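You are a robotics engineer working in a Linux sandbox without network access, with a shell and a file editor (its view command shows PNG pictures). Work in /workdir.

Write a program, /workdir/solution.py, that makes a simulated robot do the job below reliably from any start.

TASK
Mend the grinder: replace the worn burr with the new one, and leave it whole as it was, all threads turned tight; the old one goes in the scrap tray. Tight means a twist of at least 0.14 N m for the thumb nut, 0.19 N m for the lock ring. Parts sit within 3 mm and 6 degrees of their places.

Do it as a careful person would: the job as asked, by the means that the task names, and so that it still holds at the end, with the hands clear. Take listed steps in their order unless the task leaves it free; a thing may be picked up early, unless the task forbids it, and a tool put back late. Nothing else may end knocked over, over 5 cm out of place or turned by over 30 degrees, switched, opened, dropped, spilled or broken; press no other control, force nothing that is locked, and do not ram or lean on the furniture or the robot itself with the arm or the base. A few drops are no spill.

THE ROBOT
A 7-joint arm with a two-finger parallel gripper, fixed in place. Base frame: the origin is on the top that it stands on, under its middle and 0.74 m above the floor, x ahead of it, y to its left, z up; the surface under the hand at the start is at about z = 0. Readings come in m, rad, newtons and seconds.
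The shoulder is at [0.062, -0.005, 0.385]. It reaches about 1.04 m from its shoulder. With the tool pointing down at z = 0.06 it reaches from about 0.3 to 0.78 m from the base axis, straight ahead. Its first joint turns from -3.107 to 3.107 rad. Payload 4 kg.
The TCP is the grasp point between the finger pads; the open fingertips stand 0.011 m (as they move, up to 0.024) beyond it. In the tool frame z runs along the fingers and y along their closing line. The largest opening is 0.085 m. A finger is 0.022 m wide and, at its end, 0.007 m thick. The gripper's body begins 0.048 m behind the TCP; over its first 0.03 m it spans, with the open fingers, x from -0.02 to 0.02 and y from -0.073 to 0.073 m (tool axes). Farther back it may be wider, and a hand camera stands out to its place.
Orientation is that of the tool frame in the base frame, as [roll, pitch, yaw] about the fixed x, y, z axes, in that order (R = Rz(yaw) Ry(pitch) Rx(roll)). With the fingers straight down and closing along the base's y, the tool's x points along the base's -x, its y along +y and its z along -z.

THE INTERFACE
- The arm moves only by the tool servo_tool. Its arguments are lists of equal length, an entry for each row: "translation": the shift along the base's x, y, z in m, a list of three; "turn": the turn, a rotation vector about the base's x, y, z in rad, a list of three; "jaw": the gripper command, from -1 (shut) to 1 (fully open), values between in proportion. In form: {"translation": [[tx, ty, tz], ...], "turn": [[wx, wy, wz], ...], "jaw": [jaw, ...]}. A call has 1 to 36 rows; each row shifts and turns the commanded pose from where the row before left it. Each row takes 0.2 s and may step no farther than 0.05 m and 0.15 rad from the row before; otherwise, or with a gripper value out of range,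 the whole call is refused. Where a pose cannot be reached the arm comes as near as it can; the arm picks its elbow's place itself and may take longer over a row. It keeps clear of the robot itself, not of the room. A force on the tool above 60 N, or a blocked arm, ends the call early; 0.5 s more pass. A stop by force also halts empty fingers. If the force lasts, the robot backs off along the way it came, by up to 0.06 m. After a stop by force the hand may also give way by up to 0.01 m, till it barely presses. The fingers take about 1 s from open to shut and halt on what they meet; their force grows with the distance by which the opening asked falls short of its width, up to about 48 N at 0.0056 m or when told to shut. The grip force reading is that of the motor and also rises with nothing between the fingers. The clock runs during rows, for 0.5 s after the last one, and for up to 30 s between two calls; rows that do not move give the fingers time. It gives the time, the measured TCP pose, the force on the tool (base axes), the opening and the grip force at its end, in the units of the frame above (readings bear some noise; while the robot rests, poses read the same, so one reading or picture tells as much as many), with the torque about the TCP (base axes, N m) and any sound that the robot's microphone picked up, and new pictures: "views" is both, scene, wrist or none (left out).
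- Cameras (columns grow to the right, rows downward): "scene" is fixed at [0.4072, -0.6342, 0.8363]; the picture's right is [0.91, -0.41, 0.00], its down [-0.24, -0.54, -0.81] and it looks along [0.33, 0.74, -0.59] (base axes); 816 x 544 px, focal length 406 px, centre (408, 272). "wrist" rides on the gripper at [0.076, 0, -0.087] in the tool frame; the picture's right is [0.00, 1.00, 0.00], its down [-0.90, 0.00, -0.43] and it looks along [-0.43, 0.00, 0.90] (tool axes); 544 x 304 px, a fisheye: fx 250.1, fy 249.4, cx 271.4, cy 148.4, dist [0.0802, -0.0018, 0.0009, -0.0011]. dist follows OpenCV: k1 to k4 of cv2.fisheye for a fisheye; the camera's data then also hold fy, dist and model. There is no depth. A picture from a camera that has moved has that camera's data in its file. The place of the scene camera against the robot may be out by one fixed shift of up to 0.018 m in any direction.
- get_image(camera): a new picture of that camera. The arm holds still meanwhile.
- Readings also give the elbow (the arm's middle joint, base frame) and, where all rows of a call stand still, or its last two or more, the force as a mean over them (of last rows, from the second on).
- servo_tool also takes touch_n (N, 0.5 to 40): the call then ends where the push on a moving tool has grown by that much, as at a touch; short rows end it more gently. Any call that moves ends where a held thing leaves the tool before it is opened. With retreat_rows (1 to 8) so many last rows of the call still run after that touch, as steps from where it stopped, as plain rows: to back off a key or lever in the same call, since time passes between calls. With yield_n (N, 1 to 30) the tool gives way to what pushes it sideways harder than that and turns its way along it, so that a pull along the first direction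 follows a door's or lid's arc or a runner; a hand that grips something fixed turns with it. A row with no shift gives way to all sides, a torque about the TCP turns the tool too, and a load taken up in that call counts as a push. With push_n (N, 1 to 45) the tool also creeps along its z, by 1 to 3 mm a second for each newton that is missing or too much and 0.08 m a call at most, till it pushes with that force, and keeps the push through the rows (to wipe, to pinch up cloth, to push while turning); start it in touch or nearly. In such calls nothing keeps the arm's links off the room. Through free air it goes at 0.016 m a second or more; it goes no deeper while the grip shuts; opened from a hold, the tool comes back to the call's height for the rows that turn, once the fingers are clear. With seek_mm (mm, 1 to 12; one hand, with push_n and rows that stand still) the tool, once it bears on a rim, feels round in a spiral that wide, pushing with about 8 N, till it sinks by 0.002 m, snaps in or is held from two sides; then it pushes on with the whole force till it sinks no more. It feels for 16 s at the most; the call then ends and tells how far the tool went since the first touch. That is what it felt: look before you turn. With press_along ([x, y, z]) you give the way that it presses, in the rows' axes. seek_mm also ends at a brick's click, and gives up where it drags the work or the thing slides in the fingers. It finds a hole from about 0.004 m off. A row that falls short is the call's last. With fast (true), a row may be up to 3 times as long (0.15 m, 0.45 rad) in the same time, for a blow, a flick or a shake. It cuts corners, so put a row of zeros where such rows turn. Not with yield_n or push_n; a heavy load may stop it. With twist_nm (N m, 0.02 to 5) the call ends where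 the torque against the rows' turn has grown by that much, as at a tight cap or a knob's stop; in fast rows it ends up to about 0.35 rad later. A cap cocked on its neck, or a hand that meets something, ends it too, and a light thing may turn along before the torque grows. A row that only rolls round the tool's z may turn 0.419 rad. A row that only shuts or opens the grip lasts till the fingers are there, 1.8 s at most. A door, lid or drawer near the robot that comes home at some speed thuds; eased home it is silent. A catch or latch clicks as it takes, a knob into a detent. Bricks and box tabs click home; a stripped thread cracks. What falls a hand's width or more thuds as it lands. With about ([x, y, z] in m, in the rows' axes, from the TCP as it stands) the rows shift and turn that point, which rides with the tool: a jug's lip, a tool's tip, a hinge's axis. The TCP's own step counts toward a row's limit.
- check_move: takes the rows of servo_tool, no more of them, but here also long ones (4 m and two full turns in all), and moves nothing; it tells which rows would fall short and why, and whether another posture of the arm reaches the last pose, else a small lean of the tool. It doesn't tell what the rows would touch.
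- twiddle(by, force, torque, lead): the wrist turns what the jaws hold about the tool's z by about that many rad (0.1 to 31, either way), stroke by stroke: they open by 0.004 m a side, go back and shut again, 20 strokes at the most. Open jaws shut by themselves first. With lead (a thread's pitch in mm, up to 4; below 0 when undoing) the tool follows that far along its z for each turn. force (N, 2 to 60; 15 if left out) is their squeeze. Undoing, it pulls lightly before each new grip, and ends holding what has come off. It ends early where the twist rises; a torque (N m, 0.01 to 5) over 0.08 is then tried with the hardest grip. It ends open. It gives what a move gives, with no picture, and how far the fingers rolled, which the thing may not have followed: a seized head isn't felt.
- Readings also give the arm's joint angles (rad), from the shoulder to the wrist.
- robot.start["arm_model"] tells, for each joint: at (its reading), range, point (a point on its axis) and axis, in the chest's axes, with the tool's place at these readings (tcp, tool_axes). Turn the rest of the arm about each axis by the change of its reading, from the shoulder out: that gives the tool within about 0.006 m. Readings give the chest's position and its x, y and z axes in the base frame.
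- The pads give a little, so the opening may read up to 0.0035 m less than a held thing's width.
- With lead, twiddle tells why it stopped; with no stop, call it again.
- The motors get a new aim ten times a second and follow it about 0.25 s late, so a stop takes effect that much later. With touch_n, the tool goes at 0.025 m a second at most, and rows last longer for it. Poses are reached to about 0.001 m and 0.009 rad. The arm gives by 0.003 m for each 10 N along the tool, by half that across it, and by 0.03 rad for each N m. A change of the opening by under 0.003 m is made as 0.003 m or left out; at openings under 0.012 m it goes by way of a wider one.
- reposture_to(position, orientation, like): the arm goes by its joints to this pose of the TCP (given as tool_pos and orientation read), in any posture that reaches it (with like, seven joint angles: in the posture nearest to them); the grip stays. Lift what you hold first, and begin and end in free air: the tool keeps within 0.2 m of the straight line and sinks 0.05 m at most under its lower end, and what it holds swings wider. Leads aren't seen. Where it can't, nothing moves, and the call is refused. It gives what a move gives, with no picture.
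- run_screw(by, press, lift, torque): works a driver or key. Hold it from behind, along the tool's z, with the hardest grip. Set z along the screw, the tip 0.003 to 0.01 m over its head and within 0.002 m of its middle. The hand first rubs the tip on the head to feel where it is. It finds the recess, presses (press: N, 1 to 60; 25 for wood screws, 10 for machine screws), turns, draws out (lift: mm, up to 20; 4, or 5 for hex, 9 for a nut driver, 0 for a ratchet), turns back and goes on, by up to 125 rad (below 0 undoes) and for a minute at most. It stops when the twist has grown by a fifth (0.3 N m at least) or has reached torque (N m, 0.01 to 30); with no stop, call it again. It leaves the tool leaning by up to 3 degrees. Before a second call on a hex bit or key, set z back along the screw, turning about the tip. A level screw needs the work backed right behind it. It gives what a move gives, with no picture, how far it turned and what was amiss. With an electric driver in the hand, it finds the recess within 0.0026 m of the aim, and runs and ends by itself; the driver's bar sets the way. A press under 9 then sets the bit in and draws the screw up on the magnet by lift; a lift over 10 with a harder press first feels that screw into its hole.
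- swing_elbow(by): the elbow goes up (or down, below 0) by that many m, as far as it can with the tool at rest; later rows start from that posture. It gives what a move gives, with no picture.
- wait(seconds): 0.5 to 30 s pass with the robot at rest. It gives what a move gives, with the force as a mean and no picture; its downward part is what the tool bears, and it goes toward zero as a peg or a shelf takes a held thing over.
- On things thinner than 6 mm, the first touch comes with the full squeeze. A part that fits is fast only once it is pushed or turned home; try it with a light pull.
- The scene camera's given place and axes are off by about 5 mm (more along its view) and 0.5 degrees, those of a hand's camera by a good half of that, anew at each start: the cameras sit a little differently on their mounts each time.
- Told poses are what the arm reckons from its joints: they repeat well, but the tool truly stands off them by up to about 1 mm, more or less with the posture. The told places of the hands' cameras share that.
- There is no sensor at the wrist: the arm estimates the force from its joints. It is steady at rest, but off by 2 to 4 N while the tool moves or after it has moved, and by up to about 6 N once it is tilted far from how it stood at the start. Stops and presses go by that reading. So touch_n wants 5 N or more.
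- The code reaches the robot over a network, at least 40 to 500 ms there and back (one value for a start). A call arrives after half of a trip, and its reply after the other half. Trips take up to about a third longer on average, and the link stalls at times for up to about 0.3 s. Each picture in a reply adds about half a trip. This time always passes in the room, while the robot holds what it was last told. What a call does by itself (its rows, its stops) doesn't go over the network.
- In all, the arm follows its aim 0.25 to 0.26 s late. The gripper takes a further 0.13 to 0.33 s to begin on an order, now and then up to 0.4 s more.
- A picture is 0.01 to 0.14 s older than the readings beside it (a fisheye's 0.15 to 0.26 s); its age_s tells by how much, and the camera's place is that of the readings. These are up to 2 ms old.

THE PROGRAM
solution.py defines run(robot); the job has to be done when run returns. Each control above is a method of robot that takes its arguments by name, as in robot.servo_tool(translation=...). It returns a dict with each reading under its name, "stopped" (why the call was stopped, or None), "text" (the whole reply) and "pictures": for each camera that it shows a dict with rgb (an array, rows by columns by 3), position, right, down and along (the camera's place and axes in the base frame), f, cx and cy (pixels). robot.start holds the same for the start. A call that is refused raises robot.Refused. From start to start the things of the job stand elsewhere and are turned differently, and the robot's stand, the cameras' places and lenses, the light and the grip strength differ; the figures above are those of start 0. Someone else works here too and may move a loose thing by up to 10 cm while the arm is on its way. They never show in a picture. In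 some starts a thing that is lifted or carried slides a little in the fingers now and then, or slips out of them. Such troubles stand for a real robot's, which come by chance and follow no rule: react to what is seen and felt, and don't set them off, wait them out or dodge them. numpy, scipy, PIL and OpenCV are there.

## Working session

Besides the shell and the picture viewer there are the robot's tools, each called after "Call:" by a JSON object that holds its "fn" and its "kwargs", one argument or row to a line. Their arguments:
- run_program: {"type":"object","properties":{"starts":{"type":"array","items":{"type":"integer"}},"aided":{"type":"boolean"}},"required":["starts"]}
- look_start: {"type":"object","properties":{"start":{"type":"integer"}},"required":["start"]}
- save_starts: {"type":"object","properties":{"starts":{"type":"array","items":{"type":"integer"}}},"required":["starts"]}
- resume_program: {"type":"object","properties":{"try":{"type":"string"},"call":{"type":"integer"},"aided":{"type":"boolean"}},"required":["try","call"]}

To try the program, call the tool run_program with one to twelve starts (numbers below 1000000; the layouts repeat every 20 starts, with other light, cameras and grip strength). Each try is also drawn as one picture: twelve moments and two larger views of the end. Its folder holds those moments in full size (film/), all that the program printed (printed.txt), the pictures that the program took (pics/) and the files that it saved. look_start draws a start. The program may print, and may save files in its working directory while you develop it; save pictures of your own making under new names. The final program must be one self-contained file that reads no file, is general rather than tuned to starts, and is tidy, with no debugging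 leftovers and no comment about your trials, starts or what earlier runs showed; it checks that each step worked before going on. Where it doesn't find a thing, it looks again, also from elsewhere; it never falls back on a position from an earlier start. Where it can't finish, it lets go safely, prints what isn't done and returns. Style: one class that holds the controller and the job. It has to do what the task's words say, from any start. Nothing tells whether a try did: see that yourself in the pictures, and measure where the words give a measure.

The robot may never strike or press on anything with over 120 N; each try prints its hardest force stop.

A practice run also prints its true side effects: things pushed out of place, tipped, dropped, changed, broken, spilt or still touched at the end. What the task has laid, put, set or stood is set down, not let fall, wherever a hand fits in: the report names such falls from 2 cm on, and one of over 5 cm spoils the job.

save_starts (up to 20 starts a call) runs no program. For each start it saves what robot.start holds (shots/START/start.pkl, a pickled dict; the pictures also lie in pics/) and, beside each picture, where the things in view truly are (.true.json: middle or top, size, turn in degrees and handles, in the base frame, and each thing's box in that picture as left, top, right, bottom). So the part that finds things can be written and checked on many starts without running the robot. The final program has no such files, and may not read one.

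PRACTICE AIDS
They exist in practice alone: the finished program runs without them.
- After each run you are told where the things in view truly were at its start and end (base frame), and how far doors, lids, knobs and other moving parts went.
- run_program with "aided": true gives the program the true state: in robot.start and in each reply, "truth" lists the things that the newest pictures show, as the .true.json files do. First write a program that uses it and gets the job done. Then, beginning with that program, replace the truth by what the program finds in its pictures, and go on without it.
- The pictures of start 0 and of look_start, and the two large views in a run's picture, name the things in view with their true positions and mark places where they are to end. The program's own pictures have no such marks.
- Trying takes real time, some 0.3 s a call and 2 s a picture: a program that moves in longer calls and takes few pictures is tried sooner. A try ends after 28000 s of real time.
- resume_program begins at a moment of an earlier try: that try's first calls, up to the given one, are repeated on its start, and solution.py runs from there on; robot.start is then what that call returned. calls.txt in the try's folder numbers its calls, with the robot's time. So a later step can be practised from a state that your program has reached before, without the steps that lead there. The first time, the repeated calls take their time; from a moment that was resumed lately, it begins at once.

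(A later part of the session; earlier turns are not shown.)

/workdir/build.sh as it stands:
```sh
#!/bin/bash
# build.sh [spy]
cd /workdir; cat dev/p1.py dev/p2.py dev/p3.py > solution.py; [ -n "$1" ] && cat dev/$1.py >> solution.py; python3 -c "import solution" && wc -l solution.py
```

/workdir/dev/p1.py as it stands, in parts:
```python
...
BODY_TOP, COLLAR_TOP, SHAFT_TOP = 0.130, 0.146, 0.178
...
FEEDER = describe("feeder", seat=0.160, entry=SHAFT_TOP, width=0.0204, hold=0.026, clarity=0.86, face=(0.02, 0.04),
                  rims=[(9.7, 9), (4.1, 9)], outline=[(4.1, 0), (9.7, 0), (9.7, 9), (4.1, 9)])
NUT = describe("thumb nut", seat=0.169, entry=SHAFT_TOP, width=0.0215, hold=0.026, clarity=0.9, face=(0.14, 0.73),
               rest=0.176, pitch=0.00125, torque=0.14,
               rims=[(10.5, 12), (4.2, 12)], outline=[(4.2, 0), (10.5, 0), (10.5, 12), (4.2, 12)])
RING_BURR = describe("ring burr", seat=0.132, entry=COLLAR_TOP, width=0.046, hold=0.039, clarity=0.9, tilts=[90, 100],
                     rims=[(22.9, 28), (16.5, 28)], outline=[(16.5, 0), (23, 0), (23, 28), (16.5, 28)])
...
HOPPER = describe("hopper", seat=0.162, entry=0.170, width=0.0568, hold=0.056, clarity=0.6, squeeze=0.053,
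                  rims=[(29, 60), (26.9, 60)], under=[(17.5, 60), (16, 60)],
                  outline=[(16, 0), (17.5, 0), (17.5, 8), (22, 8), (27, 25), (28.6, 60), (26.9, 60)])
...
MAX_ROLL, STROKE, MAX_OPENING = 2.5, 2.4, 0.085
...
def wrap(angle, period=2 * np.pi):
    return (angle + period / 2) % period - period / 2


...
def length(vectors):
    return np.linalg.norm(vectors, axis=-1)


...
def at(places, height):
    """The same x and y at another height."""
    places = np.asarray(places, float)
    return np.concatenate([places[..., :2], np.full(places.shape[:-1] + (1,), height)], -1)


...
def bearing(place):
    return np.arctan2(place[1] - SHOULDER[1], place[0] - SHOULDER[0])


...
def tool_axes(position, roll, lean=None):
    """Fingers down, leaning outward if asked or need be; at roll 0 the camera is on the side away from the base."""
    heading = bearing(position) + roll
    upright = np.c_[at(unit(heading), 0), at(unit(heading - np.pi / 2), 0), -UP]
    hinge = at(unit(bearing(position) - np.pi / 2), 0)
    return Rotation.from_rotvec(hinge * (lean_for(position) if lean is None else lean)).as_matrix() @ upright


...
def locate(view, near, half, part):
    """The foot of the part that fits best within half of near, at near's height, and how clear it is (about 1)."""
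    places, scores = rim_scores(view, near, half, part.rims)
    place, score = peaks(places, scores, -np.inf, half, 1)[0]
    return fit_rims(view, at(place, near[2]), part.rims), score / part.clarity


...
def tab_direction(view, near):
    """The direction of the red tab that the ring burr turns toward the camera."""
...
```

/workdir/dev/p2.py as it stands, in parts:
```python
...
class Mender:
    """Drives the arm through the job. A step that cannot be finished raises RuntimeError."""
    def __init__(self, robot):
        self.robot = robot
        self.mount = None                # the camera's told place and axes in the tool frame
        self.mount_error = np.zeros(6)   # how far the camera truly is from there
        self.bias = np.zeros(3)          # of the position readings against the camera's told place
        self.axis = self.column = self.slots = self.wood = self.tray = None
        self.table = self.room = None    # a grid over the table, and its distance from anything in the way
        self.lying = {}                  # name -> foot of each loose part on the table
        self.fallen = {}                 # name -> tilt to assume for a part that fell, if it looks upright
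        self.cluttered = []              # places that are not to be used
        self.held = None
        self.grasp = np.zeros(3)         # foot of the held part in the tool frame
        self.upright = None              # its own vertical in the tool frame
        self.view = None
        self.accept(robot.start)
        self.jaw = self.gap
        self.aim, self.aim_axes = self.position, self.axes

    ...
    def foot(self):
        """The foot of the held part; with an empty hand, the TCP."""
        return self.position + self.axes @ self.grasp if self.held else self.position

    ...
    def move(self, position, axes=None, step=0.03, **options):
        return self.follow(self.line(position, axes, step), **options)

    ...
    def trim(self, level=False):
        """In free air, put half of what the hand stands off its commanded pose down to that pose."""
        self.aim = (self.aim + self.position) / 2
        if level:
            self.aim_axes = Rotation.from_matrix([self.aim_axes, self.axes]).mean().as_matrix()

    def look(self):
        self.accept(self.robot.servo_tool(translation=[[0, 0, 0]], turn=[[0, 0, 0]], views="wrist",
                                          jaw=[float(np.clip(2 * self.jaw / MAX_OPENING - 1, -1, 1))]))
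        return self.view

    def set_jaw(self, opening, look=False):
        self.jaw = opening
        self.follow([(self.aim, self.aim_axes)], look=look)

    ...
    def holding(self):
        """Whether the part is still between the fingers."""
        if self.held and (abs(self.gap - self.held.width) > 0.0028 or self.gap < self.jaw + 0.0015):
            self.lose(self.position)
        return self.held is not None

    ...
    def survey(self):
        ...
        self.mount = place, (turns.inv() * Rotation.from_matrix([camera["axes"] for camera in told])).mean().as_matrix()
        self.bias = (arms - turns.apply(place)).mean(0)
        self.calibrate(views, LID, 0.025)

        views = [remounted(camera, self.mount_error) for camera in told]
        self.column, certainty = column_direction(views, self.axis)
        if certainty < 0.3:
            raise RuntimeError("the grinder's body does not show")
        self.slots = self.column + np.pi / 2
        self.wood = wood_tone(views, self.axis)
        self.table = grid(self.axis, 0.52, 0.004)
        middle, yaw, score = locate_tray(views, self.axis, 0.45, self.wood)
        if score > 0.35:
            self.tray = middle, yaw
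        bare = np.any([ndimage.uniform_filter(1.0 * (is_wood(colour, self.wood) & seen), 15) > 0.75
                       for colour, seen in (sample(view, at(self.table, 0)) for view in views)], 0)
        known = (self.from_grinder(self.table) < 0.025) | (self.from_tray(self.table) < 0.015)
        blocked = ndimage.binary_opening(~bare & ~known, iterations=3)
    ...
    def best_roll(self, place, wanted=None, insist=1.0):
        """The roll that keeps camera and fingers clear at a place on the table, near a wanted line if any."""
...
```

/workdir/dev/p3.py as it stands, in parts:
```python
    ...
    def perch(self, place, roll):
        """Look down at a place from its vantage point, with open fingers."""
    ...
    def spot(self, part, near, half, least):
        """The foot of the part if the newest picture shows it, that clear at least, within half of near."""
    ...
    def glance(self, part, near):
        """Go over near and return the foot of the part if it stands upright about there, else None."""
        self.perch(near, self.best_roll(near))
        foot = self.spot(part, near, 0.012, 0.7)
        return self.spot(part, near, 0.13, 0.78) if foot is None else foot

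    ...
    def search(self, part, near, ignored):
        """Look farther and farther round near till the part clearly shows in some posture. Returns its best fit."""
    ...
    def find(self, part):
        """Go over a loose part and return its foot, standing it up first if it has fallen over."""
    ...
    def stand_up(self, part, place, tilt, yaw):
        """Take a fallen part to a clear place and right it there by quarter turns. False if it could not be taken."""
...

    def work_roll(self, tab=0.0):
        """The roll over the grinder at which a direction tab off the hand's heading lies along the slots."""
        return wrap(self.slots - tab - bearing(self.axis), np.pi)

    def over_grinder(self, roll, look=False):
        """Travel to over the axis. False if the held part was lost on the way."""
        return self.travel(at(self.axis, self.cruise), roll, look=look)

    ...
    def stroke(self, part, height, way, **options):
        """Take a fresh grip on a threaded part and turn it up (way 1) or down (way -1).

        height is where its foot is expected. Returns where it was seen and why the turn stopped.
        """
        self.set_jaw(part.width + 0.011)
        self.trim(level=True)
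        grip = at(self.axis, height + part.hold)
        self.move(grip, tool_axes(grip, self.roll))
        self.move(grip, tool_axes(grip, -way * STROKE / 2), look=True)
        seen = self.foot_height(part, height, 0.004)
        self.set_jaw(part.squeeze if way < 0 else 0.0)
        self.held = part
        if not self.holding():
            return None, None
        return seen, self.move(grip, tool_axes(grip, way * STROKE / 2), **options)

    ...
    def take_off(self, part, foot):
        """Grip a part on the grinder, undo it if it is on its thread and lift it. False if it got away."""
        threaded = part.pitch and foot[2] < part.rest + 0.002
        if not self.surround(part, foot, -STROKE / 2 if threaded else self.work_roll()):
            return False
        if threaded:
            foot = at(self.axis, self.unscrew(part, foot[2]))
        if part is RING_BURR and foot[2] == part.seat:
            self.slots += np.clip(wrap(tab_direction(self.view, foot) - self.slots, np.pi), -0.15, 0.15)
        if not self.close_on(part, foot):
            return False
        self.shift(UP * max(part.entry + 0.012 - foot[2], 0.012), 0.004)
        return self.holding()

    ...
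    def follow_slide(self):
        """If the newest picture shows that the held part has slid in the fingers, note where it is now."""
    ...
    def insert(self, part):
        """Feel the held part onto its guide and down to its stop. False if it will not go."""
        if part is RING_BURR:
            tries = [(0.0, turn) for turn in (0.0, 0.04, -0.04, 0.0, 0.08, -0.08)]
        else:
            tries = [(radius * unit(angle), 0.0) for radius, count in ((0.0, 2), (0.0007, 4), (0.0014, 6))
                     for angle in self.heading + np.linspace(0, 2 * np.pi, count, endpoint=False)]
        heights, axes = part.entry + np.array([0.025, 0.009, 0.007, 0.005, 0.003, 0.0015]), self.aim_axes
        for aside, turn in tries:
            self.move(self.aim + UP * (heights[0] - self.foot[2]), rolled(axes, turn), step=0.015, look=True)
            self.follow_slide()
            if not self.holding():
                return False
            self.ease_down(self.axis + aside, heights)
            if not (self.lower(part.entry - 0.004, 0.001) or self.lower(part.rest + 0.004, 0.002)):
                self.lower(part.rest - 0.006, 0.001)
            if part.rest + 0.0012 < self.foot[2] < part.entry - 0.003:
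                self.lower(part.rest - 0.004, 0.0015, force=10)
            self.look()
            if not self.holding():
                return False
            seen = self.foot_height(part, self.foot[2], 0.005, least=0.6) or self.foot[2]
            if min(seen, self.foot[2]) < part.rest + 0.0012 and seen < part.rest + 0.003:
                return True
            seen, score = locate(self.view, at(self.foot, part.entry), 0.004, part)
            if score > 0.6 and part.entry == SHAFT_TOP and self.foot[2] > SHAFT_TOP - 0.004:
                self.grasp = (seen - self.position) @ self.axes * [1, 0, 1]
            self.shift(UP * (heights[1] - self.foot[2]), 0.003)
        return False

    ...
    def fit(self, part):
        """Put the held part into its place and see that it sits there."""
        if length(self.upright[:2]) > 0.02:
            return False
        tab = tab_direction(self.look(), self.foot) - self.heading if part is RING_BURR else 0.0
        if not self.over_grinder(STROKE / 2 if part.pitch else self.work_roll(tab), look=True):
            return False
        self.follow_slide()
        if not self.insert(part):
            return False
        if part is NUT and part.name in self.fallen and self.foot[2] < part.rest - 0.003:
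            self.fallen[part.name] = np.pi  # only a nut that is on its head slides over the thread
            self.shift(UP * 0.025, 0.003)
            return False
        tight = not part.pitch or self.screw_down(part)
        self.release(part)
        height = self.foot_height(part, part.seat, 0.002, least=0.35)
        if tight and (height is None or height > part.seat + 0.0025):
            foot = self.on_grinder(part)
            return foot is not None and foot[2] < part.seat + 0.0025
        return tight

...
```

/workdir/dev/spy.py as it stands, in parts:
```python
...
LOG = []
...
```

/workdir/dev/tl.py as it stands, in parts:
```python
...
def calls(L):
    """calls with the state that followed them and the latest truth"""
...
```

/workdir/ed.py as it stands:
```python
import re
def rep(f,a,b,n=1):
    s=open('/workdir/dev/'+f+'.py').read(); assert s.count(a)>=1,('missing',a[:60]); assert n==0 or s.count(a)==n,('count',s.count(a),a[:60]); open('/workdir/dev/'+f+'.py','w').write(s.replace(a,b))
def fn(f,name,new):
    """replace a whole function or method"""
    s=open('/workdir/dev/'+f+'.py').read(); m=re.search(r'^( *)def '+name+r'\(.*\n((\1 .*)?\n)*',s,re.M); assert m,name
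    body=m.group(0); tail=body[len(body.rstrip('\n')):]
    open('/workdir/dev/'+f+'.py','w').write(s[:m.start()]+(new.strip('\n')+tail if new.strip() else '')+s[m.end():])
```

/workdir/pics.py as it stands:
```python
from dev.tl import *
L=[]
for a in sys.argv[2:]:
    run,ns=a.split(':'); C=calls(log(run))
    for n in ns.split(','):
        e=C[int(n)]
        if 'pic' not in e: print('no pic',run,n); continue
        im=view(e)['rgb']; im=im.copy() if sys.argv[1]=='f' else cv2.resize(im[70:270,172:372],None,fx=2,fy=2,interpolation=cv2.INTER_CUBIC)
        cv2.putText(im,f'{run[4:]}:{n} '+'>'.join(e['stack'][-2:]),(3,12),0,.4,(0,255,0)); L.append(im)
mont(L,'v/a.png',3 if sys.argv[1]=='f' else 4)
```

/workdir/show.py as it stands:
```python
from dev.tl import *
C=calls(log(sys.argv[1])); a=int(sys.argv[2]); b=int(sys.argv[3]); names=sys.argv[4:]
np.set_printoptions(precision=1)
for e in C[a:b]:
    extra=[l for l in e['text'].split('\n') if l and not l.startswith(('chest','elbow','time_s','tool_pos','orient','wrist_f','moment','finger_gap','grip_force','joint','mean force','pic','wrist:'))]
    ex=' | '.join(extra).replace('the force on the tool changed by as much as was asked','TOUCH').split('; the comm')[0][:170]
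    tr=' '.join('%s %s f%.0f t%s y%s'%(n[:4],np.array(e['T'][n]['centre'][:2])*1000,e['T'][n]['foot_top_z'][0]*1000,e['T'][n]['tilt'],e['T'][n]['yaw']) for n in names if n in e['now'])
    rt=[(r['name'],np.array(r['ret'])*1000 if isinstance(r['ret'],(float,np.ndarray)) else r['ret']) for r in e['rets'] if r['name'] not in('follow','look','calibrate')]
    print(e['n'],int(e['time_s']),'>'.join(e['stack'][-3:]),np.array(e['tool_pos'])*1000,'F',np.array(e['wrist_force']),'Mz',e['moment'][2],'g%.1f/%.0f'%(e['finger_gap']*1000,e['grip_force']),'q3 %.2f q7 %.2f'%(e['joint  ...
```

```bash
cd /workdir && cat > e10.py <<'E'
from ed import *
rep('p1','rims=[(29, 60), (26.9, 60)]','rims=[(28.3, 60), (26.7, 60)]')
rep('p3','''        self.set_jaw(part.width + 0.011)
        self.trim(level=True)
        grip = at(self.axis, height + part.hold)
        self.move(grip, tool_axes(grip, self.roll))
        self.move(grip, tool_axes(grip, -way * STROKE / 2), look=True)
''','''        self.set_jaw(part.width + 0.011)
        grip = at(self.axis, height + part.hold)
        for roll in (self.roll, -way * STROKE / 2):
            self.move(grip, tool_axes(grip, roll))
        self.trim(level=True)
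        self.move(grip, tool_axes(grip, -way * STROKE / 2), look=True)
''')
fn('p3','work_roll','''    def work_roll(self, turn=0.0):
        """The roll over the grinder at which the hand heads across its body, or that much off it."""
        return wrap(self.column + np.pi / 2 + turn - bearing(self.axis), np.pi)
''')
rep('p3','''            self.slots += np.clip(wrap(tab_direction(self.view, foot) - self.slots, np.pi), -0.15, 0.15)
''','''            self.slots = np.clip(wrap(tab_direction(self.view, foot) - self.column - np.pi / 2, np.pi), -0.15, 0.15)
''')
rep('p3','''        tab = tab_direction(self.look(), self.foot) - self.heading if part is RING_BURR else 0.0
        if not self.over_grinder(STROKE / 2 if part.pitch else self.work_roll(tab), look=True):
''','''        turn = self.slots - tab_direction(self.look(), self.foot) + self.heading if part is RING_BURR else 0.0
        if not self.over_grinder(STROKE / 2 if part.pitch else self.work_roll(turn), look=True):
''')
rep('p2','        self.slots = self.column + np.pi / 2\n','')
rep('p2','''        self.axis = self.column = self.slots = self.wood = self.tray = None
''','''        self.axis = self.column = None   # the grinder's axis, and the direction from there to its column
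        self.slots = 0.0                 # how far the ring burr's slots are turned from square to that direction
        self.wood = self.tray = None     # the table's colour; the tray's middle and yaw
''')
E
python3 e10.py; ./build.sh spy; python3 show.py 026_start202 424 470 'ring burr' | grep -v 'ease_down.*None' | cut -c1-170 | sed 's/q3.*q7 [-0-9.]*//'; python3 show.py 026_start211 272 331 'bean feeder' | grep -v 'ease_down.*None' | cut -c1-150 | sed 's/q3.*q7 [-0-9.]*//'
```

```text
1310 solution.py
424 861 retrieve>pick>feel_to [488.7  58.1  68.6] F [ 0.2 -1.   0.3] Mz 0.02 g72.5/0  ring [489.  58.] f0 t0 y9.0  
425 863 retrieve>pick>feel_to [488.7  57.4  38.8] F [-0.8  0.4  0.8] Mz 0.08 g72.5/0  ring [489.  58.] f0 t0 y9.0  
426 866 pick>close_on>set_jaw [488.8  57.4  38.8] F [-0.7  0.2  1.2] Mz 0.07 g46.0/43  ring [489.  57.] f0 t0 y8.0  close_on=True
427 867 retrieve>pick>shift [488.2  57.5  68.8] F [-0.9 -0.2 -2.6] Mz -0.11 g46.0/43  ring [488.  57.] f24 t0 y8.0  pick=True retrieve=True
428 868 deliver>fit>look [488.2  57.5  68.7] F [-0.8 -0.2 -2.4] Mz -0.11 g46.0/43  ring [488.  57.] f23 t0 y8.0  
429 870 over_grinder>travel>rise [488.1  57.9 255.1] F [-0.8 -0.6 -2.7] Mz 0.02 g46.0/44  ring [488.  58.] f210 t0 y8.0  
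430 874 fit>over_grinder>travel [439.9 269.8 254.3] F [-0.3 -0.9 -2.1] Mz -0.04 g46.0/44  ring [440. 270.] f209 t0 y9.0  follow_slide=None
431 876 deliver>fit>insert [439.9 269.7 216.2] F [-0.4 -0.1 -0.4] Mz 0.13 g46.0/43  ring [440. 270.] f171 t0 y9.0  follow_slide=None
432 877 fit>insert>ease_down [440.  269.7 215.7] F [-0.2 -0.7 -0.5] Mz 0.13 g46.0/43  ring [440. 270.] f170 t0 y9.0  
438 889 insert>lower>shift [440.1 270.2 190. ] F [-0.9 -0.4 -1.7] Mz 0.03 g46.0/43  ring [440. 270.] f145 t0 y9.0 stopped in row 6: TOUCH 
439 890 fit>insert>look [440.3 270.3 190. ] F [-0.4 -0.4 -0.6] Mz 0.03 g46.0/43  ring [440. 270.] f145 t0 y9.0  foot_height=144.43184594973243
440 892 fit>insert>shift [440.  270.5 200.2] F [-0.7 -0.2 -3.6] Mz -0.11 g46.0/43  ring [440. 270.] f155 t0 y9.0  
441 893 deliver>fit>insert [440.  270.  215.8] F [-1.   0.2 -4.4] Mz -0.12 g46.0/43  ring [440. 270.] f171 t0 y11.0  follow_slide=None
442 894 fit>insert>ease_down [440.  270.  215.8] F [-1.4  0.  -4.4] Mz -0.12 g46.0/43  ring [440. 270.] f171 t0 y11.0  
448 906 insert>lower>shift [440.1 269.7 190.1] F [-0.8  0.6 -1.5] Mz 0.07 g46.0/44  ring [440. 270.] f145 t0 y11.0 stopped in row 7: TOUCH 
449 907 fit>insert>look [440.3 269.8 190.4] F [-0.8  0.7 -1.6] Mz 0.06 g46.0/43  ring [440. 270.] f145 t0 y11.0  foot_height=144.60452417205568
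450 909 fit>insert>shift [440.3 269.9 199.5] F [-1.  -0.9 -3.8] Mz -0.12 g46.0/43  ring [440. 270.] f154 t0 y11.0  
451 910 deliver>fit>insert [439.8 270.  216.2] F [-1.   0.4 -3.4] Mz -0.01 g46.0/43  ring [440. 270.] f171 t0 y6.0  follow_slide=None
452 911 fit>insert>ease_down [439.9 270.  216.3] F [-1.2  0.3 -3.5] Mz -0.01 g46.0/43  ring [440. 270.] f171 t0 y6.0  
458 923 insert>lower>shift [440.2 270.1 190.1] F [-0.6 -0.2 -0.9] Mz 0.07 g46.0/43  ring [440. 270.] f145 t0 y6.0 stopped in row 6: TOUCH 
459 924 fit>insert>look [440.4 270.2 190.4] F [-0.5 -0.2 -0.8] Mz 0.08 g46.0/44  ring [440. 270.] f145 t0 y6.0  foot_height=145.06629208593063
460 926 fit>insert>shift [440.1 270.3 199.5] F [-0.5 -0.5 -4.2] Mz -0.09 g46.0/43  ring [440. 270.] f154 t0 y6.0  
461 927 deliver>fit>insert [439.9 269.9 215.9] F [-0.6 -0.8 -4.1] Mz -0.04 g46.0/44  ring [440. 270.] f171 t0 y9.0  follow_slide=None
462 928 fit>insert>ease_down [439.9 269.9 215.8] F [-0.3 -0.7 -3.8] Mz -0.06 g46.0/43  ring [440. 270.] f171 t0 y9.0  
467 938 fit>insert>ease_down [440.2 270.1 196.9] F [-0.5 -2.7  0.1] Mz 0.06 g21.5/43  ring [439. 270.] f145 t0 y8.0 stopped in row 4: the held thing left 
469 940 fit>insert>look [440.2 270.1 196.9] F [-0.5 -2.9 -0.5] Mz 0.1 g21.5/44  ring [439. 270.] f145 t0 y8.0  insert=False fit=False
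272 623 deliver>fit>insert [390.4 269.3 229.1] F [-1.1 -1.  -0.6] Mz 0.09 g20.4/48  bean [390. 269.] f203 t0 y0.0  follow_slide=None
273 624 fit>insert>ease_down [390.4 269.3 229.2] F [-1.1 -1.  -0.5] Mz 0.08 g20.4/47  bean [390. 269.] f203 t0 y0.0  
279 636 insert>lower>shift [390.7 269.9 202.5] F [0.  0.4 2.6] Mz 0.08 g20.4/46  bean [390. 270.] f176 t0 y0.0 stopped in row 5: TOUCH
280 637 fit>insert>look [390.7 270.  202.6] F [0.  0.4 2.6] Mz 0.09 g20.4/46  bean [390. 270.] f176 t0 y0.0  foot_height=175.513597479
281 639 fit>insert>shift [390.7 270.2 211.6] F [-0.9 -0.3 -1.3] Mz -0.03 g20.4/47  bean [391. 270.] f185 t0 y0.0  
282 641 deliver>fit>insert [390.3 269.6 227.5] F [ 0.5 -0.3  0.2] Mz 0.06 g20.4/47  bean [390. 270.] f201 t0 y0.0  follow_slide=None
283 642 fit>insert>ease_down [389.2 270.  227.3] F [ 0.1 -0.3 -0.5] Mz 0.08 g20.4/47  bean [389. 270.] f201 t0 y0.0  
289 654 insert>lower>shift [389.5 270.  199.6] F [ 3.5 -0.9  1.8] Mz 0.22 g20.4/47  bean [390. 270.] f173 t0 y0.0  
290 656 insert>lower>shift [389.7 270.  188.5] F [ 2.4 -2.5  1. ] Mz 0.12 g20.4/47  bean [390. 270.] f162 t0 y0.0  
291 658 insert>lower>shift [389.5 269.9 186.2] F [ 1.2 -2.   1.4] Mz 0.14 g20.4/47  bean [390. 270.] f160 t0 y0.0 stopped in row 5: TO
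292 660 insert>lower>shift [389.5 269.9 186.2] F [ 0.8 -1.9  1.1] Mz 0.16 g20.4/46  bean [390. 270.] f160 t0 y0.0 stopped in row 4: TO
293 661 fit>insert>look [389.5 269.9 186.2] F [ 0.4 -1.9  0.8] Mz 0.17 g20.4/47  bean [390. 270.] f160 t0 y0.0  foot_height=None
294 663 fit>insert>shift [388.7 269.7 211.6] F [-0.1 -1.7 -1. ] Mz 0.03 g20.4/47  bean [389. 270.] f185 t0 y0.0  
295 665 deliver>fit>insert [389.3 269.9 227.4] F [-0.3 -1.4  1.5] Mz 0.04 g20.4/47  bean [389. 270.] f201 t0 y0.0  follow_slide=None
296 666 fit>insert>ease_down [389.3 269.8 227.3] F [-0.2 -1.4  1.5] Mz 0.04 g20.4/47  bean [389. 270.] f201 t0 y0.0  
302 678 insert>lower>shift [389.8 269.8 197.8] F [ 0.1 -0.7  0.4] Mz 0.1 g20.4/47  bean [390. 270.] f172 t0 y0.0  
303 680 insert>lower>shift [389.5 269.9 188. ] F [1.3 1.7 2.7] Mz 0.0 g20.4/47  bean [390. 270.] f162 t0 y0.0  
304 682 insert>lower>shift [389.6 269.7 186.3] F [0.1 0.7 2.2] Mz 0.04 g20.4/46  bean [390. 270.] f160 t0 y0.0 stopped in row 7: TOUCH
305 684 insert>lower>shift [389.9 270.  186.3] F [ 0.9 -0.3  2.4] Mz 0.15 g20.4/47  bean [390. 270.] f160 t0 y0.0 stopped in row 4: TO
306 685 fit>insert>look [389.9 270.  186.3] F [ 0.9 -0.2  2.3] Mz 0.14 g20.4/47  bean [390. 270.] f160 t0 y0.0  foot_height=None
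307 688 fit>insert>shift [389.4 269.5 211.9] F [-0.1  1.1  1. ] Mz 0.11 g20.4/47  bean [389. 270.] f186 t0 y0.0  
308 689 deliver>fit>insert [389.7 269.8 226.8] F [ 0.2 -0.8 -0.7] Mz 0.05 g20.4/47  bean [390. 270.] f201 t0 y0.0  follow_slide=None
309 690 fit>insert>ease_down [388.7 270.4 226.4] F [ 0.8 -0.7 -1.2] Mz 0.0 g20.4/47  bean [389. 270.] f201 t0 y0.0  
315 703 insert>lower>shift [389.3 270.6 203.1] F [-0.6 -0.2  1.4] Mz 0.22 g20.4/46  bean [389. 271.] f177 t0 y0.0 stopped in row 6: TO
316 704 fit>insert>look [389.  270.7 203.3] F [ 1.  -0.9  1.4] Mz 0.23 g20.4/47  bean [389. 271.] f177 t0 y0.0  foot_height=178.440553
317 705 fit>insert>shift [388.3 270.6 211.9] F [0.8 0.1 0.1] Mz 0.0 g20.4/47  bean [388. 271.] f186 t0 y0.0  
318 707 deliver>fit>insert [388.4 270.7 228.3] F [-0.1 -1.6 -1.6] Mz 0.08 g20.4/47  bean [388. 271.] f202 t0 y0.0  follow_slide=None
319 708 fit>insert>ease_down [388.1 269.6 227.9] F [-1.1 -2.2 -0.8] Mz 0.14 g20.4/46  bean [388. 270.] f202 t0 y0.0  
325 720 insert>lower>shift [389.5 270.1 198.7] F [ 2.8 -2.1  1.4] Mz 0.23 g20.4/47  bean [390. 270.] f173 t0 y0.0  
326 722 insert>lower>shift [389.6 269.9 188.8] F [ 1.4 -2.3  0.8] Mz 0.09 g20.4/47  bean [390. 270.] f163 t0 y0.0  
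327 724 insert>lower>shift [389.5 269.9 186.2] F [ 0.3 -0.4  1.8] Mz 0.1 g20.4/46  bean [390. 270.] f160 t0 y0.0 stopped in row 6: TOU
328 726 insert>lower>shift [389.5 269.8 186.2] F [-0.2 -0.3  1.4] Mz 0.1 g20.4/48  bean [390. 270.] f160 t0 y0.0 stopped in row 4: TOU
329 727 fit>insert>look [389.5 269.9 186.2] F [ 1.2 -1.1  1.1] Mz 0.1 g20.4/47  bean [390. 270.] f160 t0 y0.0  foot_height=None insert
330 729 fit>release>set_jaw [388.6 270.3 185.9] F [-0.3  0.3  1.3] Mz 0.13 g46.3/0  bean [390. 270.] f160 t0 y-1.0  
```

```bash
cd /workdir && cat > e11.py <<'E'
from ed import *
rep('p3','''            if min(seen, self.foot[2]) < part.rest + 0.0012 and seen < part.rest + 0.003:
                return True
            seen, score = locate(self.view, at(self.foot, part.entry), 0.004, part)
''','''            if min(seen, self.foot[2]) < part.rest + (0.0012 if part is NUT else 0.0025) and seen < part.rest + 0.003:
                return True
            perched = at(self.foot, np.clip(self.foot[2], SHAFT_TOP - 0.0015, SHAFT_TOP))
            seen, score = locate(self.view, perched, 0.004, part)
''')
rep('p3','''        if length(self.upright[:2]) > 0.02:
            return False
        turn = self.slots - tab_direction(self.look(), self.foot) + self.heading if part is RING_BURR else 0.0
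''','''        self.look()
        self.follow_slide()
        if not self.holding() or length(self.upright[:2]) > 0.02:
            return False
        turn = self.slots - tab_direction(self.view, self.foot) + self.heading if part is RING_BURR else 0.0
''')
E
python3 e11.py; ./build.sh spy
```

```text
1313 solution.py
```

Call:
{"fn": "run_program", "kwargs": {
  "starts": [212,213,214,215,216,217,218,219,220,229,227,226],
  "aided": true
}}

```text
start 212: the program ran to its end; ended at 1159 s after 585 calls; force stops 0; side effects: none; picture: runs/027_start212/film.png
truly, at the start (base frame, m): new burr middle [0.366, 0.088, 0.013], turned -98.0 degrees; lock ring middle [0.49, 0.12, 0.153], turned 0.0 degrees; bean hopper middle [0.49, 0.12, 0.192], turned 0.0 degrees; hopper lid middle [0.49, 0.12, 0.23], turned 0.0 degrees; scrap tray top [0.712, 0.282, 0.004], turned -6.0 degrees; leaflet middle [0.129, 0.347, 0.133], turned -9.0 degrees
truly, at the end (base frame, m): lock ring middle [0.49, 0.12, 0.153], turned 106.0 degrees; bean hopper middle [0.491, 0.12, 0.192], turned 0.0 degrees; hopper lid middle [0.49, 0.12, 0.23], turned 0.0 degrees; worn burr middle [0.709, 0.284, 0.017], turned 20.0 degrees; scrap tray top [0.712, 0.282, 0.004], turned -6.0 degrees; scrap tray middle [0.712, 0.282, 0.013], turned -6.0 degrees
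The grinder is whole with its new burr, and the worn one is in the scrap tray.

start 213: the program ran to its end; ended at 1212 s after 633 calls; force stops 0; side effects: none; picture: runs/027_start213/film.png
truly, at the start (base frame, m): new burr middle [0.26, 0.122, 0.013], turned 80.0 degrees; lock ring middle [0.39, 0.17, 0.153], turned 0.0 degrees; bean hopper middle [0.39, 0.17, 0.192], turned 0.0 degrees; hopper lid middle [0.39, 0.17, 0.23], turned 0.0 degrees; scrap tray top [0.564, 0.23, 0.004], turned 26.0 degrees
truly, at the end (base frame, m): lock ring middle [0.39, 0.17, 0.153], turned 105.0 degrees; bean hopper middle [0.39, 0.17, 0.192], turned 1.0 degrees; hopper lid middle [0.39, 0.171, 0.23], turned 0.0 degrees; worn burr middle [0.562, 0.23, 0.017], turned 22.0 degrees; scrap tray top [0.564, 0.23, 0.004], turned 26.0 degrees; scrap tray middle [0.564, 0.23, 0.013], turned 26.0 degrees
The grinder is whole with its new burr, and the worn one is in the scrap tray.

start 214: the program ran to its end; ended at 1260 s after 579 calls; force stops 0; side effects: none; picture: runs/027_start214/film.png
truly, at the start (base frame, m): new burr middle [0.678, 0.33, 0.013], turned -87.0 degrees; lock ring middle [0.445, 0.134, 0.153], turned -135.0 degrees; bean hopper middle [0.445, 0.134, 0.192], turned -135.0 degrees; hopper lid middle [0.445, 0.134, 0.23], turned -135.0 degrees; scrap tray top [0.365, -0.182, 0.004], turned -149.0 degrees; scrap tray middle [0.365, -0.182, 0.013], turned -149.0 degrees; purge grain carton middle [0.467, -0.452, 0.06], turned -132.0 degrees
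truly, at the end (base frame, m): lock ring middle [0.445, 0.134, 0.153], turned -35.0 degrees; bean hopper middle [0.445, 0.135, 0.192], turned -136.0 degrees; hopper lid middle [0.445, 0.135, 0.23], turned -142.0 degrees; worn burr middle [0.365, -0.181, 0.017], turned 152.0 degrees; scrap tray top [0.365, -0.182, 0.004], turned -149.0 degrees
The grinder is whole with its new burr, and the worn one is in the scrap tray.

start 215: the program ran to its end; ended at 1298 s after 647 calls; force stops 0; side effects: none; picture: runs/027_start215/film.png
truly, at the start (base frame, m): new burr middle [0.346, 0.237, 0.013], turned -104.0 degrees; lock ring middle [0.49, 0.27, 0.153], turned 0.0 degrees; bean hopper middle [0.49, 0.27, 0.192], turned 0.0 degrees; hopper lid middle [0.49, 0.27, 0.23], turned 0.0 degrees; scrap tray top [0.675, 0.425, 0.004], turned 34.0 degrees
truly, at the end (base frame, m): lock ring middle [0.49, 0.27, 0.153], turned 65.0 degrees; bean hopper middle [0.491, 0.27, 0.192], turned -1.0 degrees; hopper lid middle [0.49, 0.27, 0.23], turned 0.0 degrees; worn burr middle [0.672, 0.424, 0.017], turned 35.0 degrees; scrap tray top [0.675, 0.425, 0.004], turned 34.0 degrees; scrap tray middle [0.675, 0.425, 0.013], turned 34.0 degrees
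The grinder is whole with its new burr, and the worn one is in the scrap tray.

start 216: the program ran to its end; ended at 1280 s after 645 calls; force stops 0; side effects: none; picture: runs/027_start216/film.png
truly, at the start (base frame, m): new burr middle [0.32, 0.13, 0.013], turned -76.0 degrees; lock ring middle [0.49, 0.27, 0.153], turned 0.0 degrees; bean hopper middle [0.49, 0.27, 0.192], turned 0.0 degrees; hopper lid middle [0.49, 0.27, 0.23], turned 0.0 degrees; scrap tray top [0.75, 0.321, 0.004], turned 31.0 degrees
truly, at the end (base frame, m): lock ring middle [0.49, 0.27, 0.153], turned 109.0 degrees; bean hopper middle [0.489, 0.27, 0.192], turned 0.0 degrees; hopper lid middle [0.49, 0.27, 0.23], turned 0.0 degrees; worn burr middle [0.748, 0.32, 0.017], turned 25.0 degrees; scrap tray top [0.75, 0.321, 0.004], turned 31.0 degrees; scrap tray middle [0.75, 0.321, 0.013], turned 31.0 degrees
The grinder is whole with its new burr, and the worn one is in the scrap tray.

start 217: the program ran to its end; ended at 1707 s after 857 calls; force stops 0; side effects: none; picture: runs/027_start217/film.png
truly, at the start (base frame, m): new burr middle [0.066, -0.268, 0.013], turned -172.0 degrees; lock ring middle [0.12, -0.44, 0.153], turned -90.0 degrees; bean hopper middle [0.12, -0.44, 0.192], turned -90.0 degrees; hopper lid middle [0.12, -0.44, 0.23], turned -90.0 degrees; scrap tray top [0.263, -0.732, 0.004], turned -71.0 degrees
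truly, at the end (base frame, m): lock ring middle [0.12, -0.44, 0.153], turned 2.0 degrees; bean hopper middle [0.12, -0.441, 0.192], turned -89.0 degrees; hopper lid middle [0.12, -0.441, 0.23], turned 20.0 degrees; worn burr middle [0.263, -0.729, 0.017], turned -149.0 degrees; scrap tray top [0.263, -0.732, 0.004], turned -71.0 degrees
The grinder is whole with its new burr, and the worn one is in the scrap tray.

start 218: the program ran to its end; ended at 1367 s after 670 calls; force stops 0; side effects: none; picture: runs/027_start218/film.png
truly, at the start (base frame, m): new burr middle [0.368, 0.148, 0.013], turned -22.0 degrees; lock ring middle [0.49, 0.22, 0.153], turned 0.0 degrees; bean hopper middle [0.49, 0.22, 0.192], turned 0.0 degrees; hopper lid middle [0.49, 0.22, 0.23], turned 0.0 degrees; scrap tray top [0.639, 0.133, 0.004], turned 27.0 degrees
truly, at the end (base frame, m): lock ring middle [0.49, 0.22, 0.153], turned 106.0 degrees; bean hopper middle [0.49, 0.22, 0.192], turned 0.0 degrees; hopper lid middle [0.49, 0.221, 0.23], turned 0.0 degrees; worn burr middle [0.638, 0.135, 0.017], turned 13.0 degrees; scrap tray top [0.639, 0.133, 0.004], turned 27.0 degrees; scrap tray middle [0.639, 0.133, 0.013], turned 27.0 degrees
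The grinder is whole with its new burr, and the worn one is in the scrap tray.

start 219: the program ran to its end; ended at 281 s after 90 calls; force stops 0; side effects: none; picture: runs/027_start219/film.png
truly, at the start (base frame, m): new burr middle [0.495, -0.652, 0.013], turned 112.0 degrees; lock ring middle [0.205, -0.587, 0.153], turned 135.0 degrees; bean hopper middle [0.205, -0.587, 0.192], turned 135.0 degrees; hopper lid middle [0.205, -0.587, 0.23], turned 135.0 degrees; scrap tray top [-0.005, -0.525, 0.004], turned 158.0 degrees; scrap tray middle [-0.005, -0.525, 0.013], turned 158.0 degrees
truly, at the end (base frame, m): new burr middle [0.495, -0.652, 0.013], turned 112.0 degrees; lock ring middle [0.205, -0.587, 0.153], turned 135.0 degrees; bean hopper middle [0.205, -0.587, 0.192], turned 135.0 degrees; hopper lid middle [0.205, -0.587, 0.23], turned 135.0 degrees; scrap tray top [-0.005, -0.525, 0.004], turned 158.0 degrees
Stopped: the new burr could not be stood upright. Not done: find the new burr, take off the lid, take off the hopper, take off the lock ring, take off the ring burr, take off the thumb nut, take off the feeder, take off the worn burr, fit the new burr, fit the feeder, fit the thumb nut, fit the ring burr, fit the lock ring, fit the hopper, fit the lid.

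start 220: the program ran to its end; ended at 1229 s after 606 calls; force stops 0; side effects: none; picture: runs/027_start220/film.png
truly, at the start (base frame, m): new burr middle [0.38, -0.059, 0.013], turned 11.0 degrees; lock ring middle [0.39, 0.12, 0.153], turned 0.0 degrees; bean hopper middle [0.39, 0.12, 0.192], turned 0.0 degrees; hopper lid middle [0.39, 0.12, 0.23], turned 0.0 degrees; scrap tray top [0.679, 0.204, 0.004], turned -6.0 degrees
truly, at the end (base frame, m): lock ring middle [0.39, 0.12, 0.153], turned 100.0 degrees; bean hopper middle [0.39, 0.12, 0.192], turned 1.0 degrees; hopper lid middle [0.391, 0.12, 0.23], turned 0.0 degrees; worn burr middle [0.677, 0.203, 0.017], turned 17.0 degrees; scrap tray top [0.679, 0.204, 0.004], turned -6.0 degrees; scrap tray middle [0.679, 0.204, 0.013], turned -6.0 degrees
The grinder is whole with its new burr, and the worn one is in the scrap tray.

start 229: the program ran to its end; ended at 1148 s after 603 calls; force stops 0; side effects: none; picture: runs/027_start229/film.png
truly, at the start (base frame, m): new burr middle [0.375, 0.206, 0.013], turned -175.0 degrees; lock ring middle [0.54, 0.17, 0.153], turned 0.0 degrees; bean hopper middle [0.54, 0.17, 0.192], turned 0.0 degrees; hopper lid middle [0.54, 0.17, 0.23], turned 0.0 degrees; scrap tray top [0.754, 0.169, 0.004], turned -24.0 degrees
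truly, at the end (base frame, m): lock ring middle [0.54, 0.17, 0.153], turned 106.0 degrees; bean hopper middle [0.54, 0.17, 0.192], turned 1.0 degrees; hopper lid middle [0.54, 0.17, 0.23], turned 0.0 degrees; worn burr middle [0.752, 0.17, 0.017], turned 11.0 degrees; scrap tray top [0.754, 0.169, 0.004], turned -24.0 degrees; scrap tray middle [0.754, 0.169, 0.013], turned -24.0 degrees
The grinder is whole with its new burr, and the worn one is in the scrap tray.

start 227: the program ran to its end; ended at 1304 s after 610 calls; force stops 0; side effects: none; picture: runs/027_start227/film.png
truly, at the start (base frame, m): new burr middle [0.397, 0.192, 0.013], turned -23.0 degrees; lock ring middle [0.54, 0.17, 0.153], turned 0.0 degrees; bean hopper middle [0.54, 0.17, 0.192], turned 0.0 degrees; hopper lid middle [0.54, 0.17, 0.23], turned 0.0 degrees; scrap tray top [0.831, 0.263, 0.004], turned -5.0 degrees
truly, at the end (base frame, m): lock ring middle [0.54, 0.17, 0.153], turned 104.0 degrees; bean hopper middle [0.541, 0.17, 0.192], turned 0.0 degrees; hopper lid middle [0.541, 0.17, 0.23], turned -1.0 degrees; worn burr middle [0.827, 0.265, 0.017], turned 19.0 degrees; scrap tray top [0.831, 0.263, 0.004], turned -5.0 degrees; scrap tray middle [0.831, 0.263, 0.013], turned -5.0 degrees
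The grinder is whole with its new burr, and the worn one is in the scrap tray.

start 226: the program ran to its end; ended at 1236 s after 606 calls; force stops 0; side effects: none; picture: runs/027_start226/film.png
truly, at the start (base frame, m): new burr middle [0.389, 0.167, 0.013], turned -77.0 degrees; lock ring middle [0.34, 0.27, 0.153], turned 0.0 degrees; bean hopper middle [0.34, 0.27, 0.192], turned 0.0 degrees; hopper lid middle [0.34, 0.27, 0.23], turned 0.0 degrees; scrap tray top [0.659, 0.369, 0.004], turned 25.0 degrees
truly, at the end (base frame, m): lock ring middle [0.34, 0.27, 0.153], turned 107.0 degrees; bean hopper middle [0.34, 0.27, 0.192], turned -12.0 degrees; hopper lid middle [0.341, 0.27, 0.23], turned 0.0 degrees; worn burr middle [0.66, 0.37, 0.017], turned 83.0 degrees; scrap tray top [0.659, 0.369, 0.004], turned 25.0 degrees
The grinder is whole with its new burr, and the worn one is in the scrap tray.
```

```bash
cd /workdir; python3 diag.py $(ls runs | grep -E '^027_start[0-9]+$') | cut -c1-420; python3 show.py 027_start219 8 14 'new burr' | cut -c1-200;  python3 pics.py f 027_start219:$(python3 - <<'E'
from dev.tl import *
C=calls(log('027_start219')); print(','.join(str(e['n']) for e in C[9:30] if 'pic' in e and e['n']<22))
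E
)
```

```text
start212 Fmax 5@329 shift | T3, T5
start213 Fmax 6@416 stroke | 270:fit new burr F, 314:!the held thing left th@travel, 315:fit feeder F, 329:search feeder, 357:pick thumb nut F, 360:glance thumb nut F, 372:search thumb nut, T3, T3
start214 Fmax 7@156 stroke | T3, T3, 551:pick lid F
start215 Fmax 5@574 stroke | T8-, T11, T5
start216 Fmax 6@162 stroke | T8-, T8, T8-, T3
start217 Fmax 7@93 stroke | 21:!the held thing left th@travel, 22:park lid F, 36:search lid, 109:!the held thing left th@rise, 109:park lock ring F, 113:on_grinder lock ring, 293:!the held thing left th@travel, 297:scrap worn burr F, 307:close_on worn burr F, 309:on_grinder worn burr None, 365:search worn burr, 377:search lid, 436:stand_up worn burr, 447:search worn burr, 534:insert feeder x3, T8-, T7, 735:search loc
start218 Fmax 6@327 shift | T8-, T8-, T3, T8-, T3
start219 Fmax 3@16 views_round | 12:glance new burr F, 22:search new burr, 23:glance new burr F, 33:search new burr, 34:glance new burr F, 44:search new burr, 45:glance new burr F, 55:search new burr, 56:glance new burr F, 66:search new burr, 67:glance new burr F, 77:search new burr, 78:glance new burr F, 88:search new burr, 89:glance new burr F
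start220 Fmax 7@536 stroke | T4, T8-, T6
start226 Fmax 6@530 stroke | 270:!the held thing left th@rise, 270:fit new burr F, 284:search new burr, 312:pick feeder F, T3, T4
start227 Fmax 6@482 screw_down | T3, T8-, T7
start229 Fmax 5@57 stroke | 267:!the held thing left th@shift, 267:pick new burr F, 279:search new burr, T4, T6
8 22 _run_code>survey>views_round [ 200.4 -586.8  420.5] F [-0.3 -0.4  1.7] Mz 0.09 g85.2/0 q3 0.70 q7 -1.88 new  [ 495. -652.] f0 t0 y112.0  
9 24 _run_code>survey>views_round [ 200.8 -586.2  290.1] F [1.4 0.5 1.4] Mz 0.06 g85.2/0 q3 0.68 q7 -1.79 new  [ 495. -652.] f0 t0 y112.0  survey=None
10 26 perch>travel>rise [ 199.7 -586.2  330.5] F [-0.3 -0.2  1.3] Mz -0.08 g85.2/0 q3 0.69 q7 -1.81 new  [ 495. -652.] f0 t0 y112.0  
11 31 glance>perch>travel [ 428.6 -559.4  329.8] F [-1.9 -0.7  1.8] Mz 0.05 g85.2/0 q3 0.23 q7 0.07 new  [ 495. -652.] f0 t0 y112.0  
12 33 glance>perch>travel [ 429.4 -559.1  169.8] F [0.1 0.2 2.6] Mz -0.13 g85.2/0 q3 0.21 q7 0.09 new  [ 495. -652.] f0 t0 y112.0  spot=None spot=None glance=None
13 35 search>inspect>perch [ 429.3 -559.1  170. ] F [0.  0.3 2.6] Mz -0.12 g85.2/0 q3 0.21 q7 0.09 new  [ 495. -652.] f0 t0 y112.0  
```

View /workdir/v/a.png

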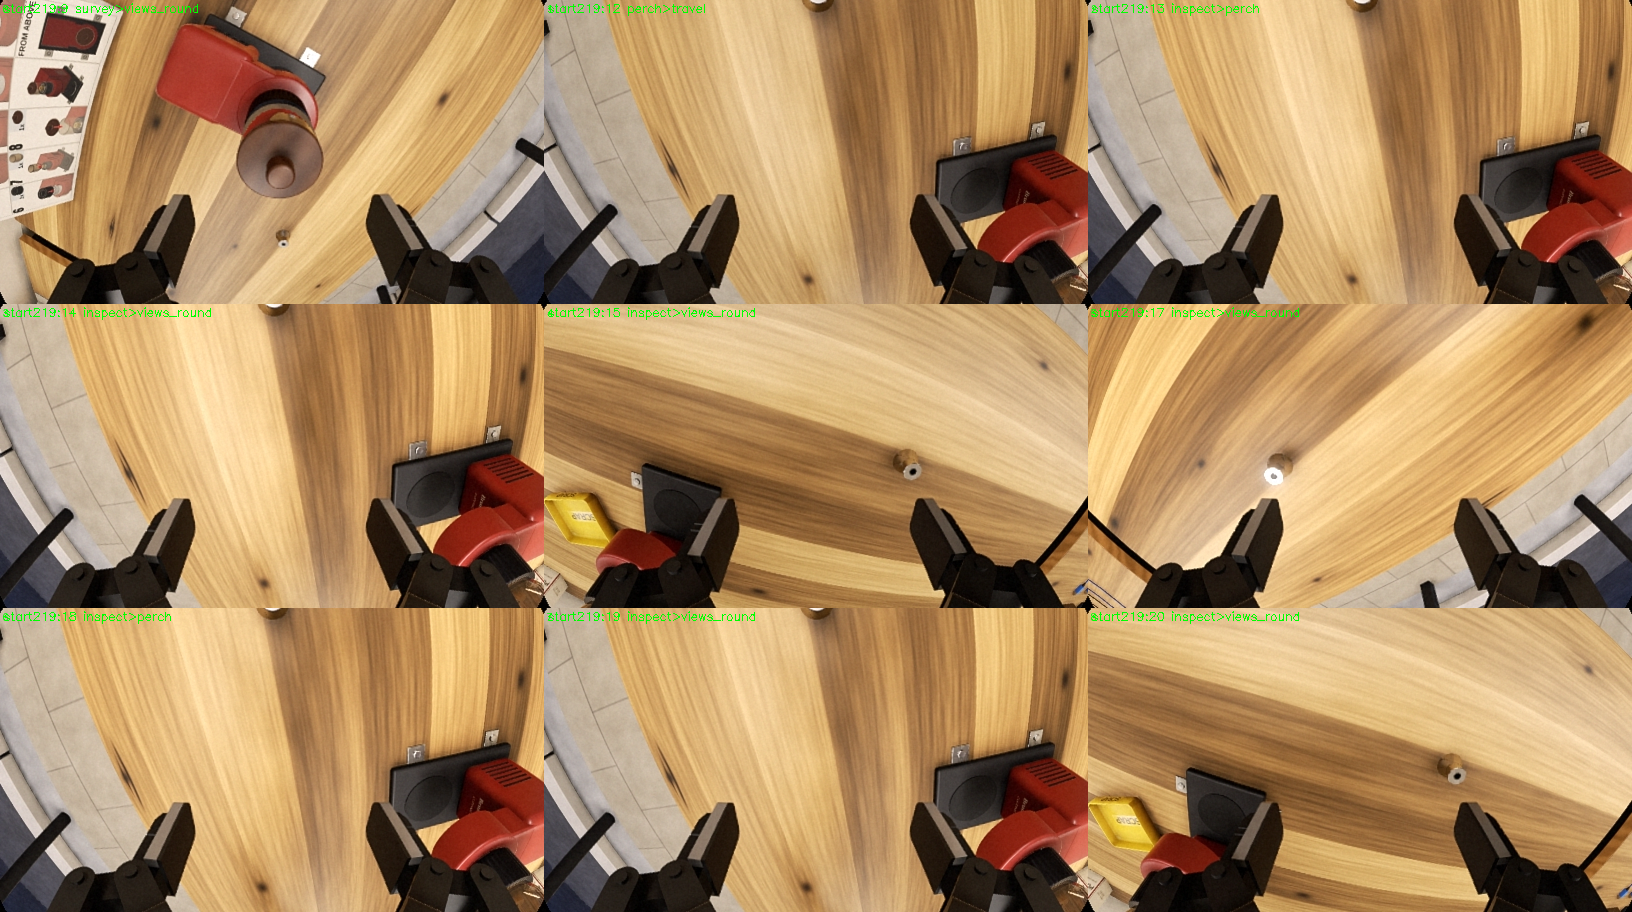

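```bash
cd /workdir && cat > e12.py <<'E'
from ed import *
fn('p3','glance','''    def glance(self, part, near):
        """Look at near and return the foot of the part if it stands upright about there, else None."""
        self.perch(near, self.best_roll(near))
        if length(near[:2] - self.aim[:2]) > 0.03:
            toward, _ = Rotation.align_vectors([near - self.aim], [self.aim_axes[:, 2]])
            self.move(self.aim, Rotation.from_rotvec(toward.as_rotvec() / 2).as_matrix() @ self.aim_axes, look=True)
        foot = self.spot(part, near, 0.012, 0.7)
        return self.spot(part, near, 0.13, 0.78) if foot is None else foot
''')
fn('p3','find','''    def find(self, part):
        """Go to a loose part and return its foot, standing it up first if it has fallen over."""
        foot, missed = None if part.name in self.fallen else self.glance(part, self.lying[part.name]), []
        for _ in range(8):
            if foot is not None:
                self.lying[part.name] = foot
                return foot
            _, place, tilt, yaw = self.search(part, self.lying[part.name], missed[1:])
            self.lying[part.name] = at(place, 0)
            tilt = tilt or self.fallen.get(part.name)
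            if not tilt:
                foot = self.glance(part, at(place, 0))
                foot = at(place, 0) if foot is None else foot
            elif not self.stand_up(part, place, tilt, yaw):
                missed.append(place)
        raise RuntimeError(f"the {part.name} could not be stood upright")
''')
E
python3 e12.py; cat > dev/flip0.py <<'E'
np.set_printoptions(precision=3, suppress=True, linewidth=200)
TN={'lid':'hopper lid','hopper':'bean hopper','feeder':'bean feeder'}
def truth(part):
    t=next((t for e in LOG[::-1] for t in e.get('truth') or [] if t['name']==TN.get(part.name,part.name)),None)
    return t and (t['centre'],t['tilt'])
DONE=set(); _deliver=Mender.deliver
def deliver(m,part,put):
    if put==m.fit and part.name not in DONE and part.name not in ('hopper','lock ring'):
        DONE.add(part.name); side=m.axis[0]>.45
        if side or part is not FEEDER:
            foot=m.find(part); mh=middle_height; state=[0]
            def fake(p,t): return mh(p,np.pi if side and p.name==part.name else t)
            globals()['middle_height']=fake
            m.stand_up(part,foot[:2],np.pi/2 if side else np.pi,tab_direction(m.view,foot) if part is RING_BURR else None)
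            globals()['middle_height']=mh; m.look(); print(m.robot.n,part.name,truth(part)[1],end='; ')
    return _deliver(m,part,put)
Mender.deliver=deliver
E
cat dev/spy.py dev/flip0.py > dev/flip.py; ./build.sh flip
```

```text
1333 solution.py
```

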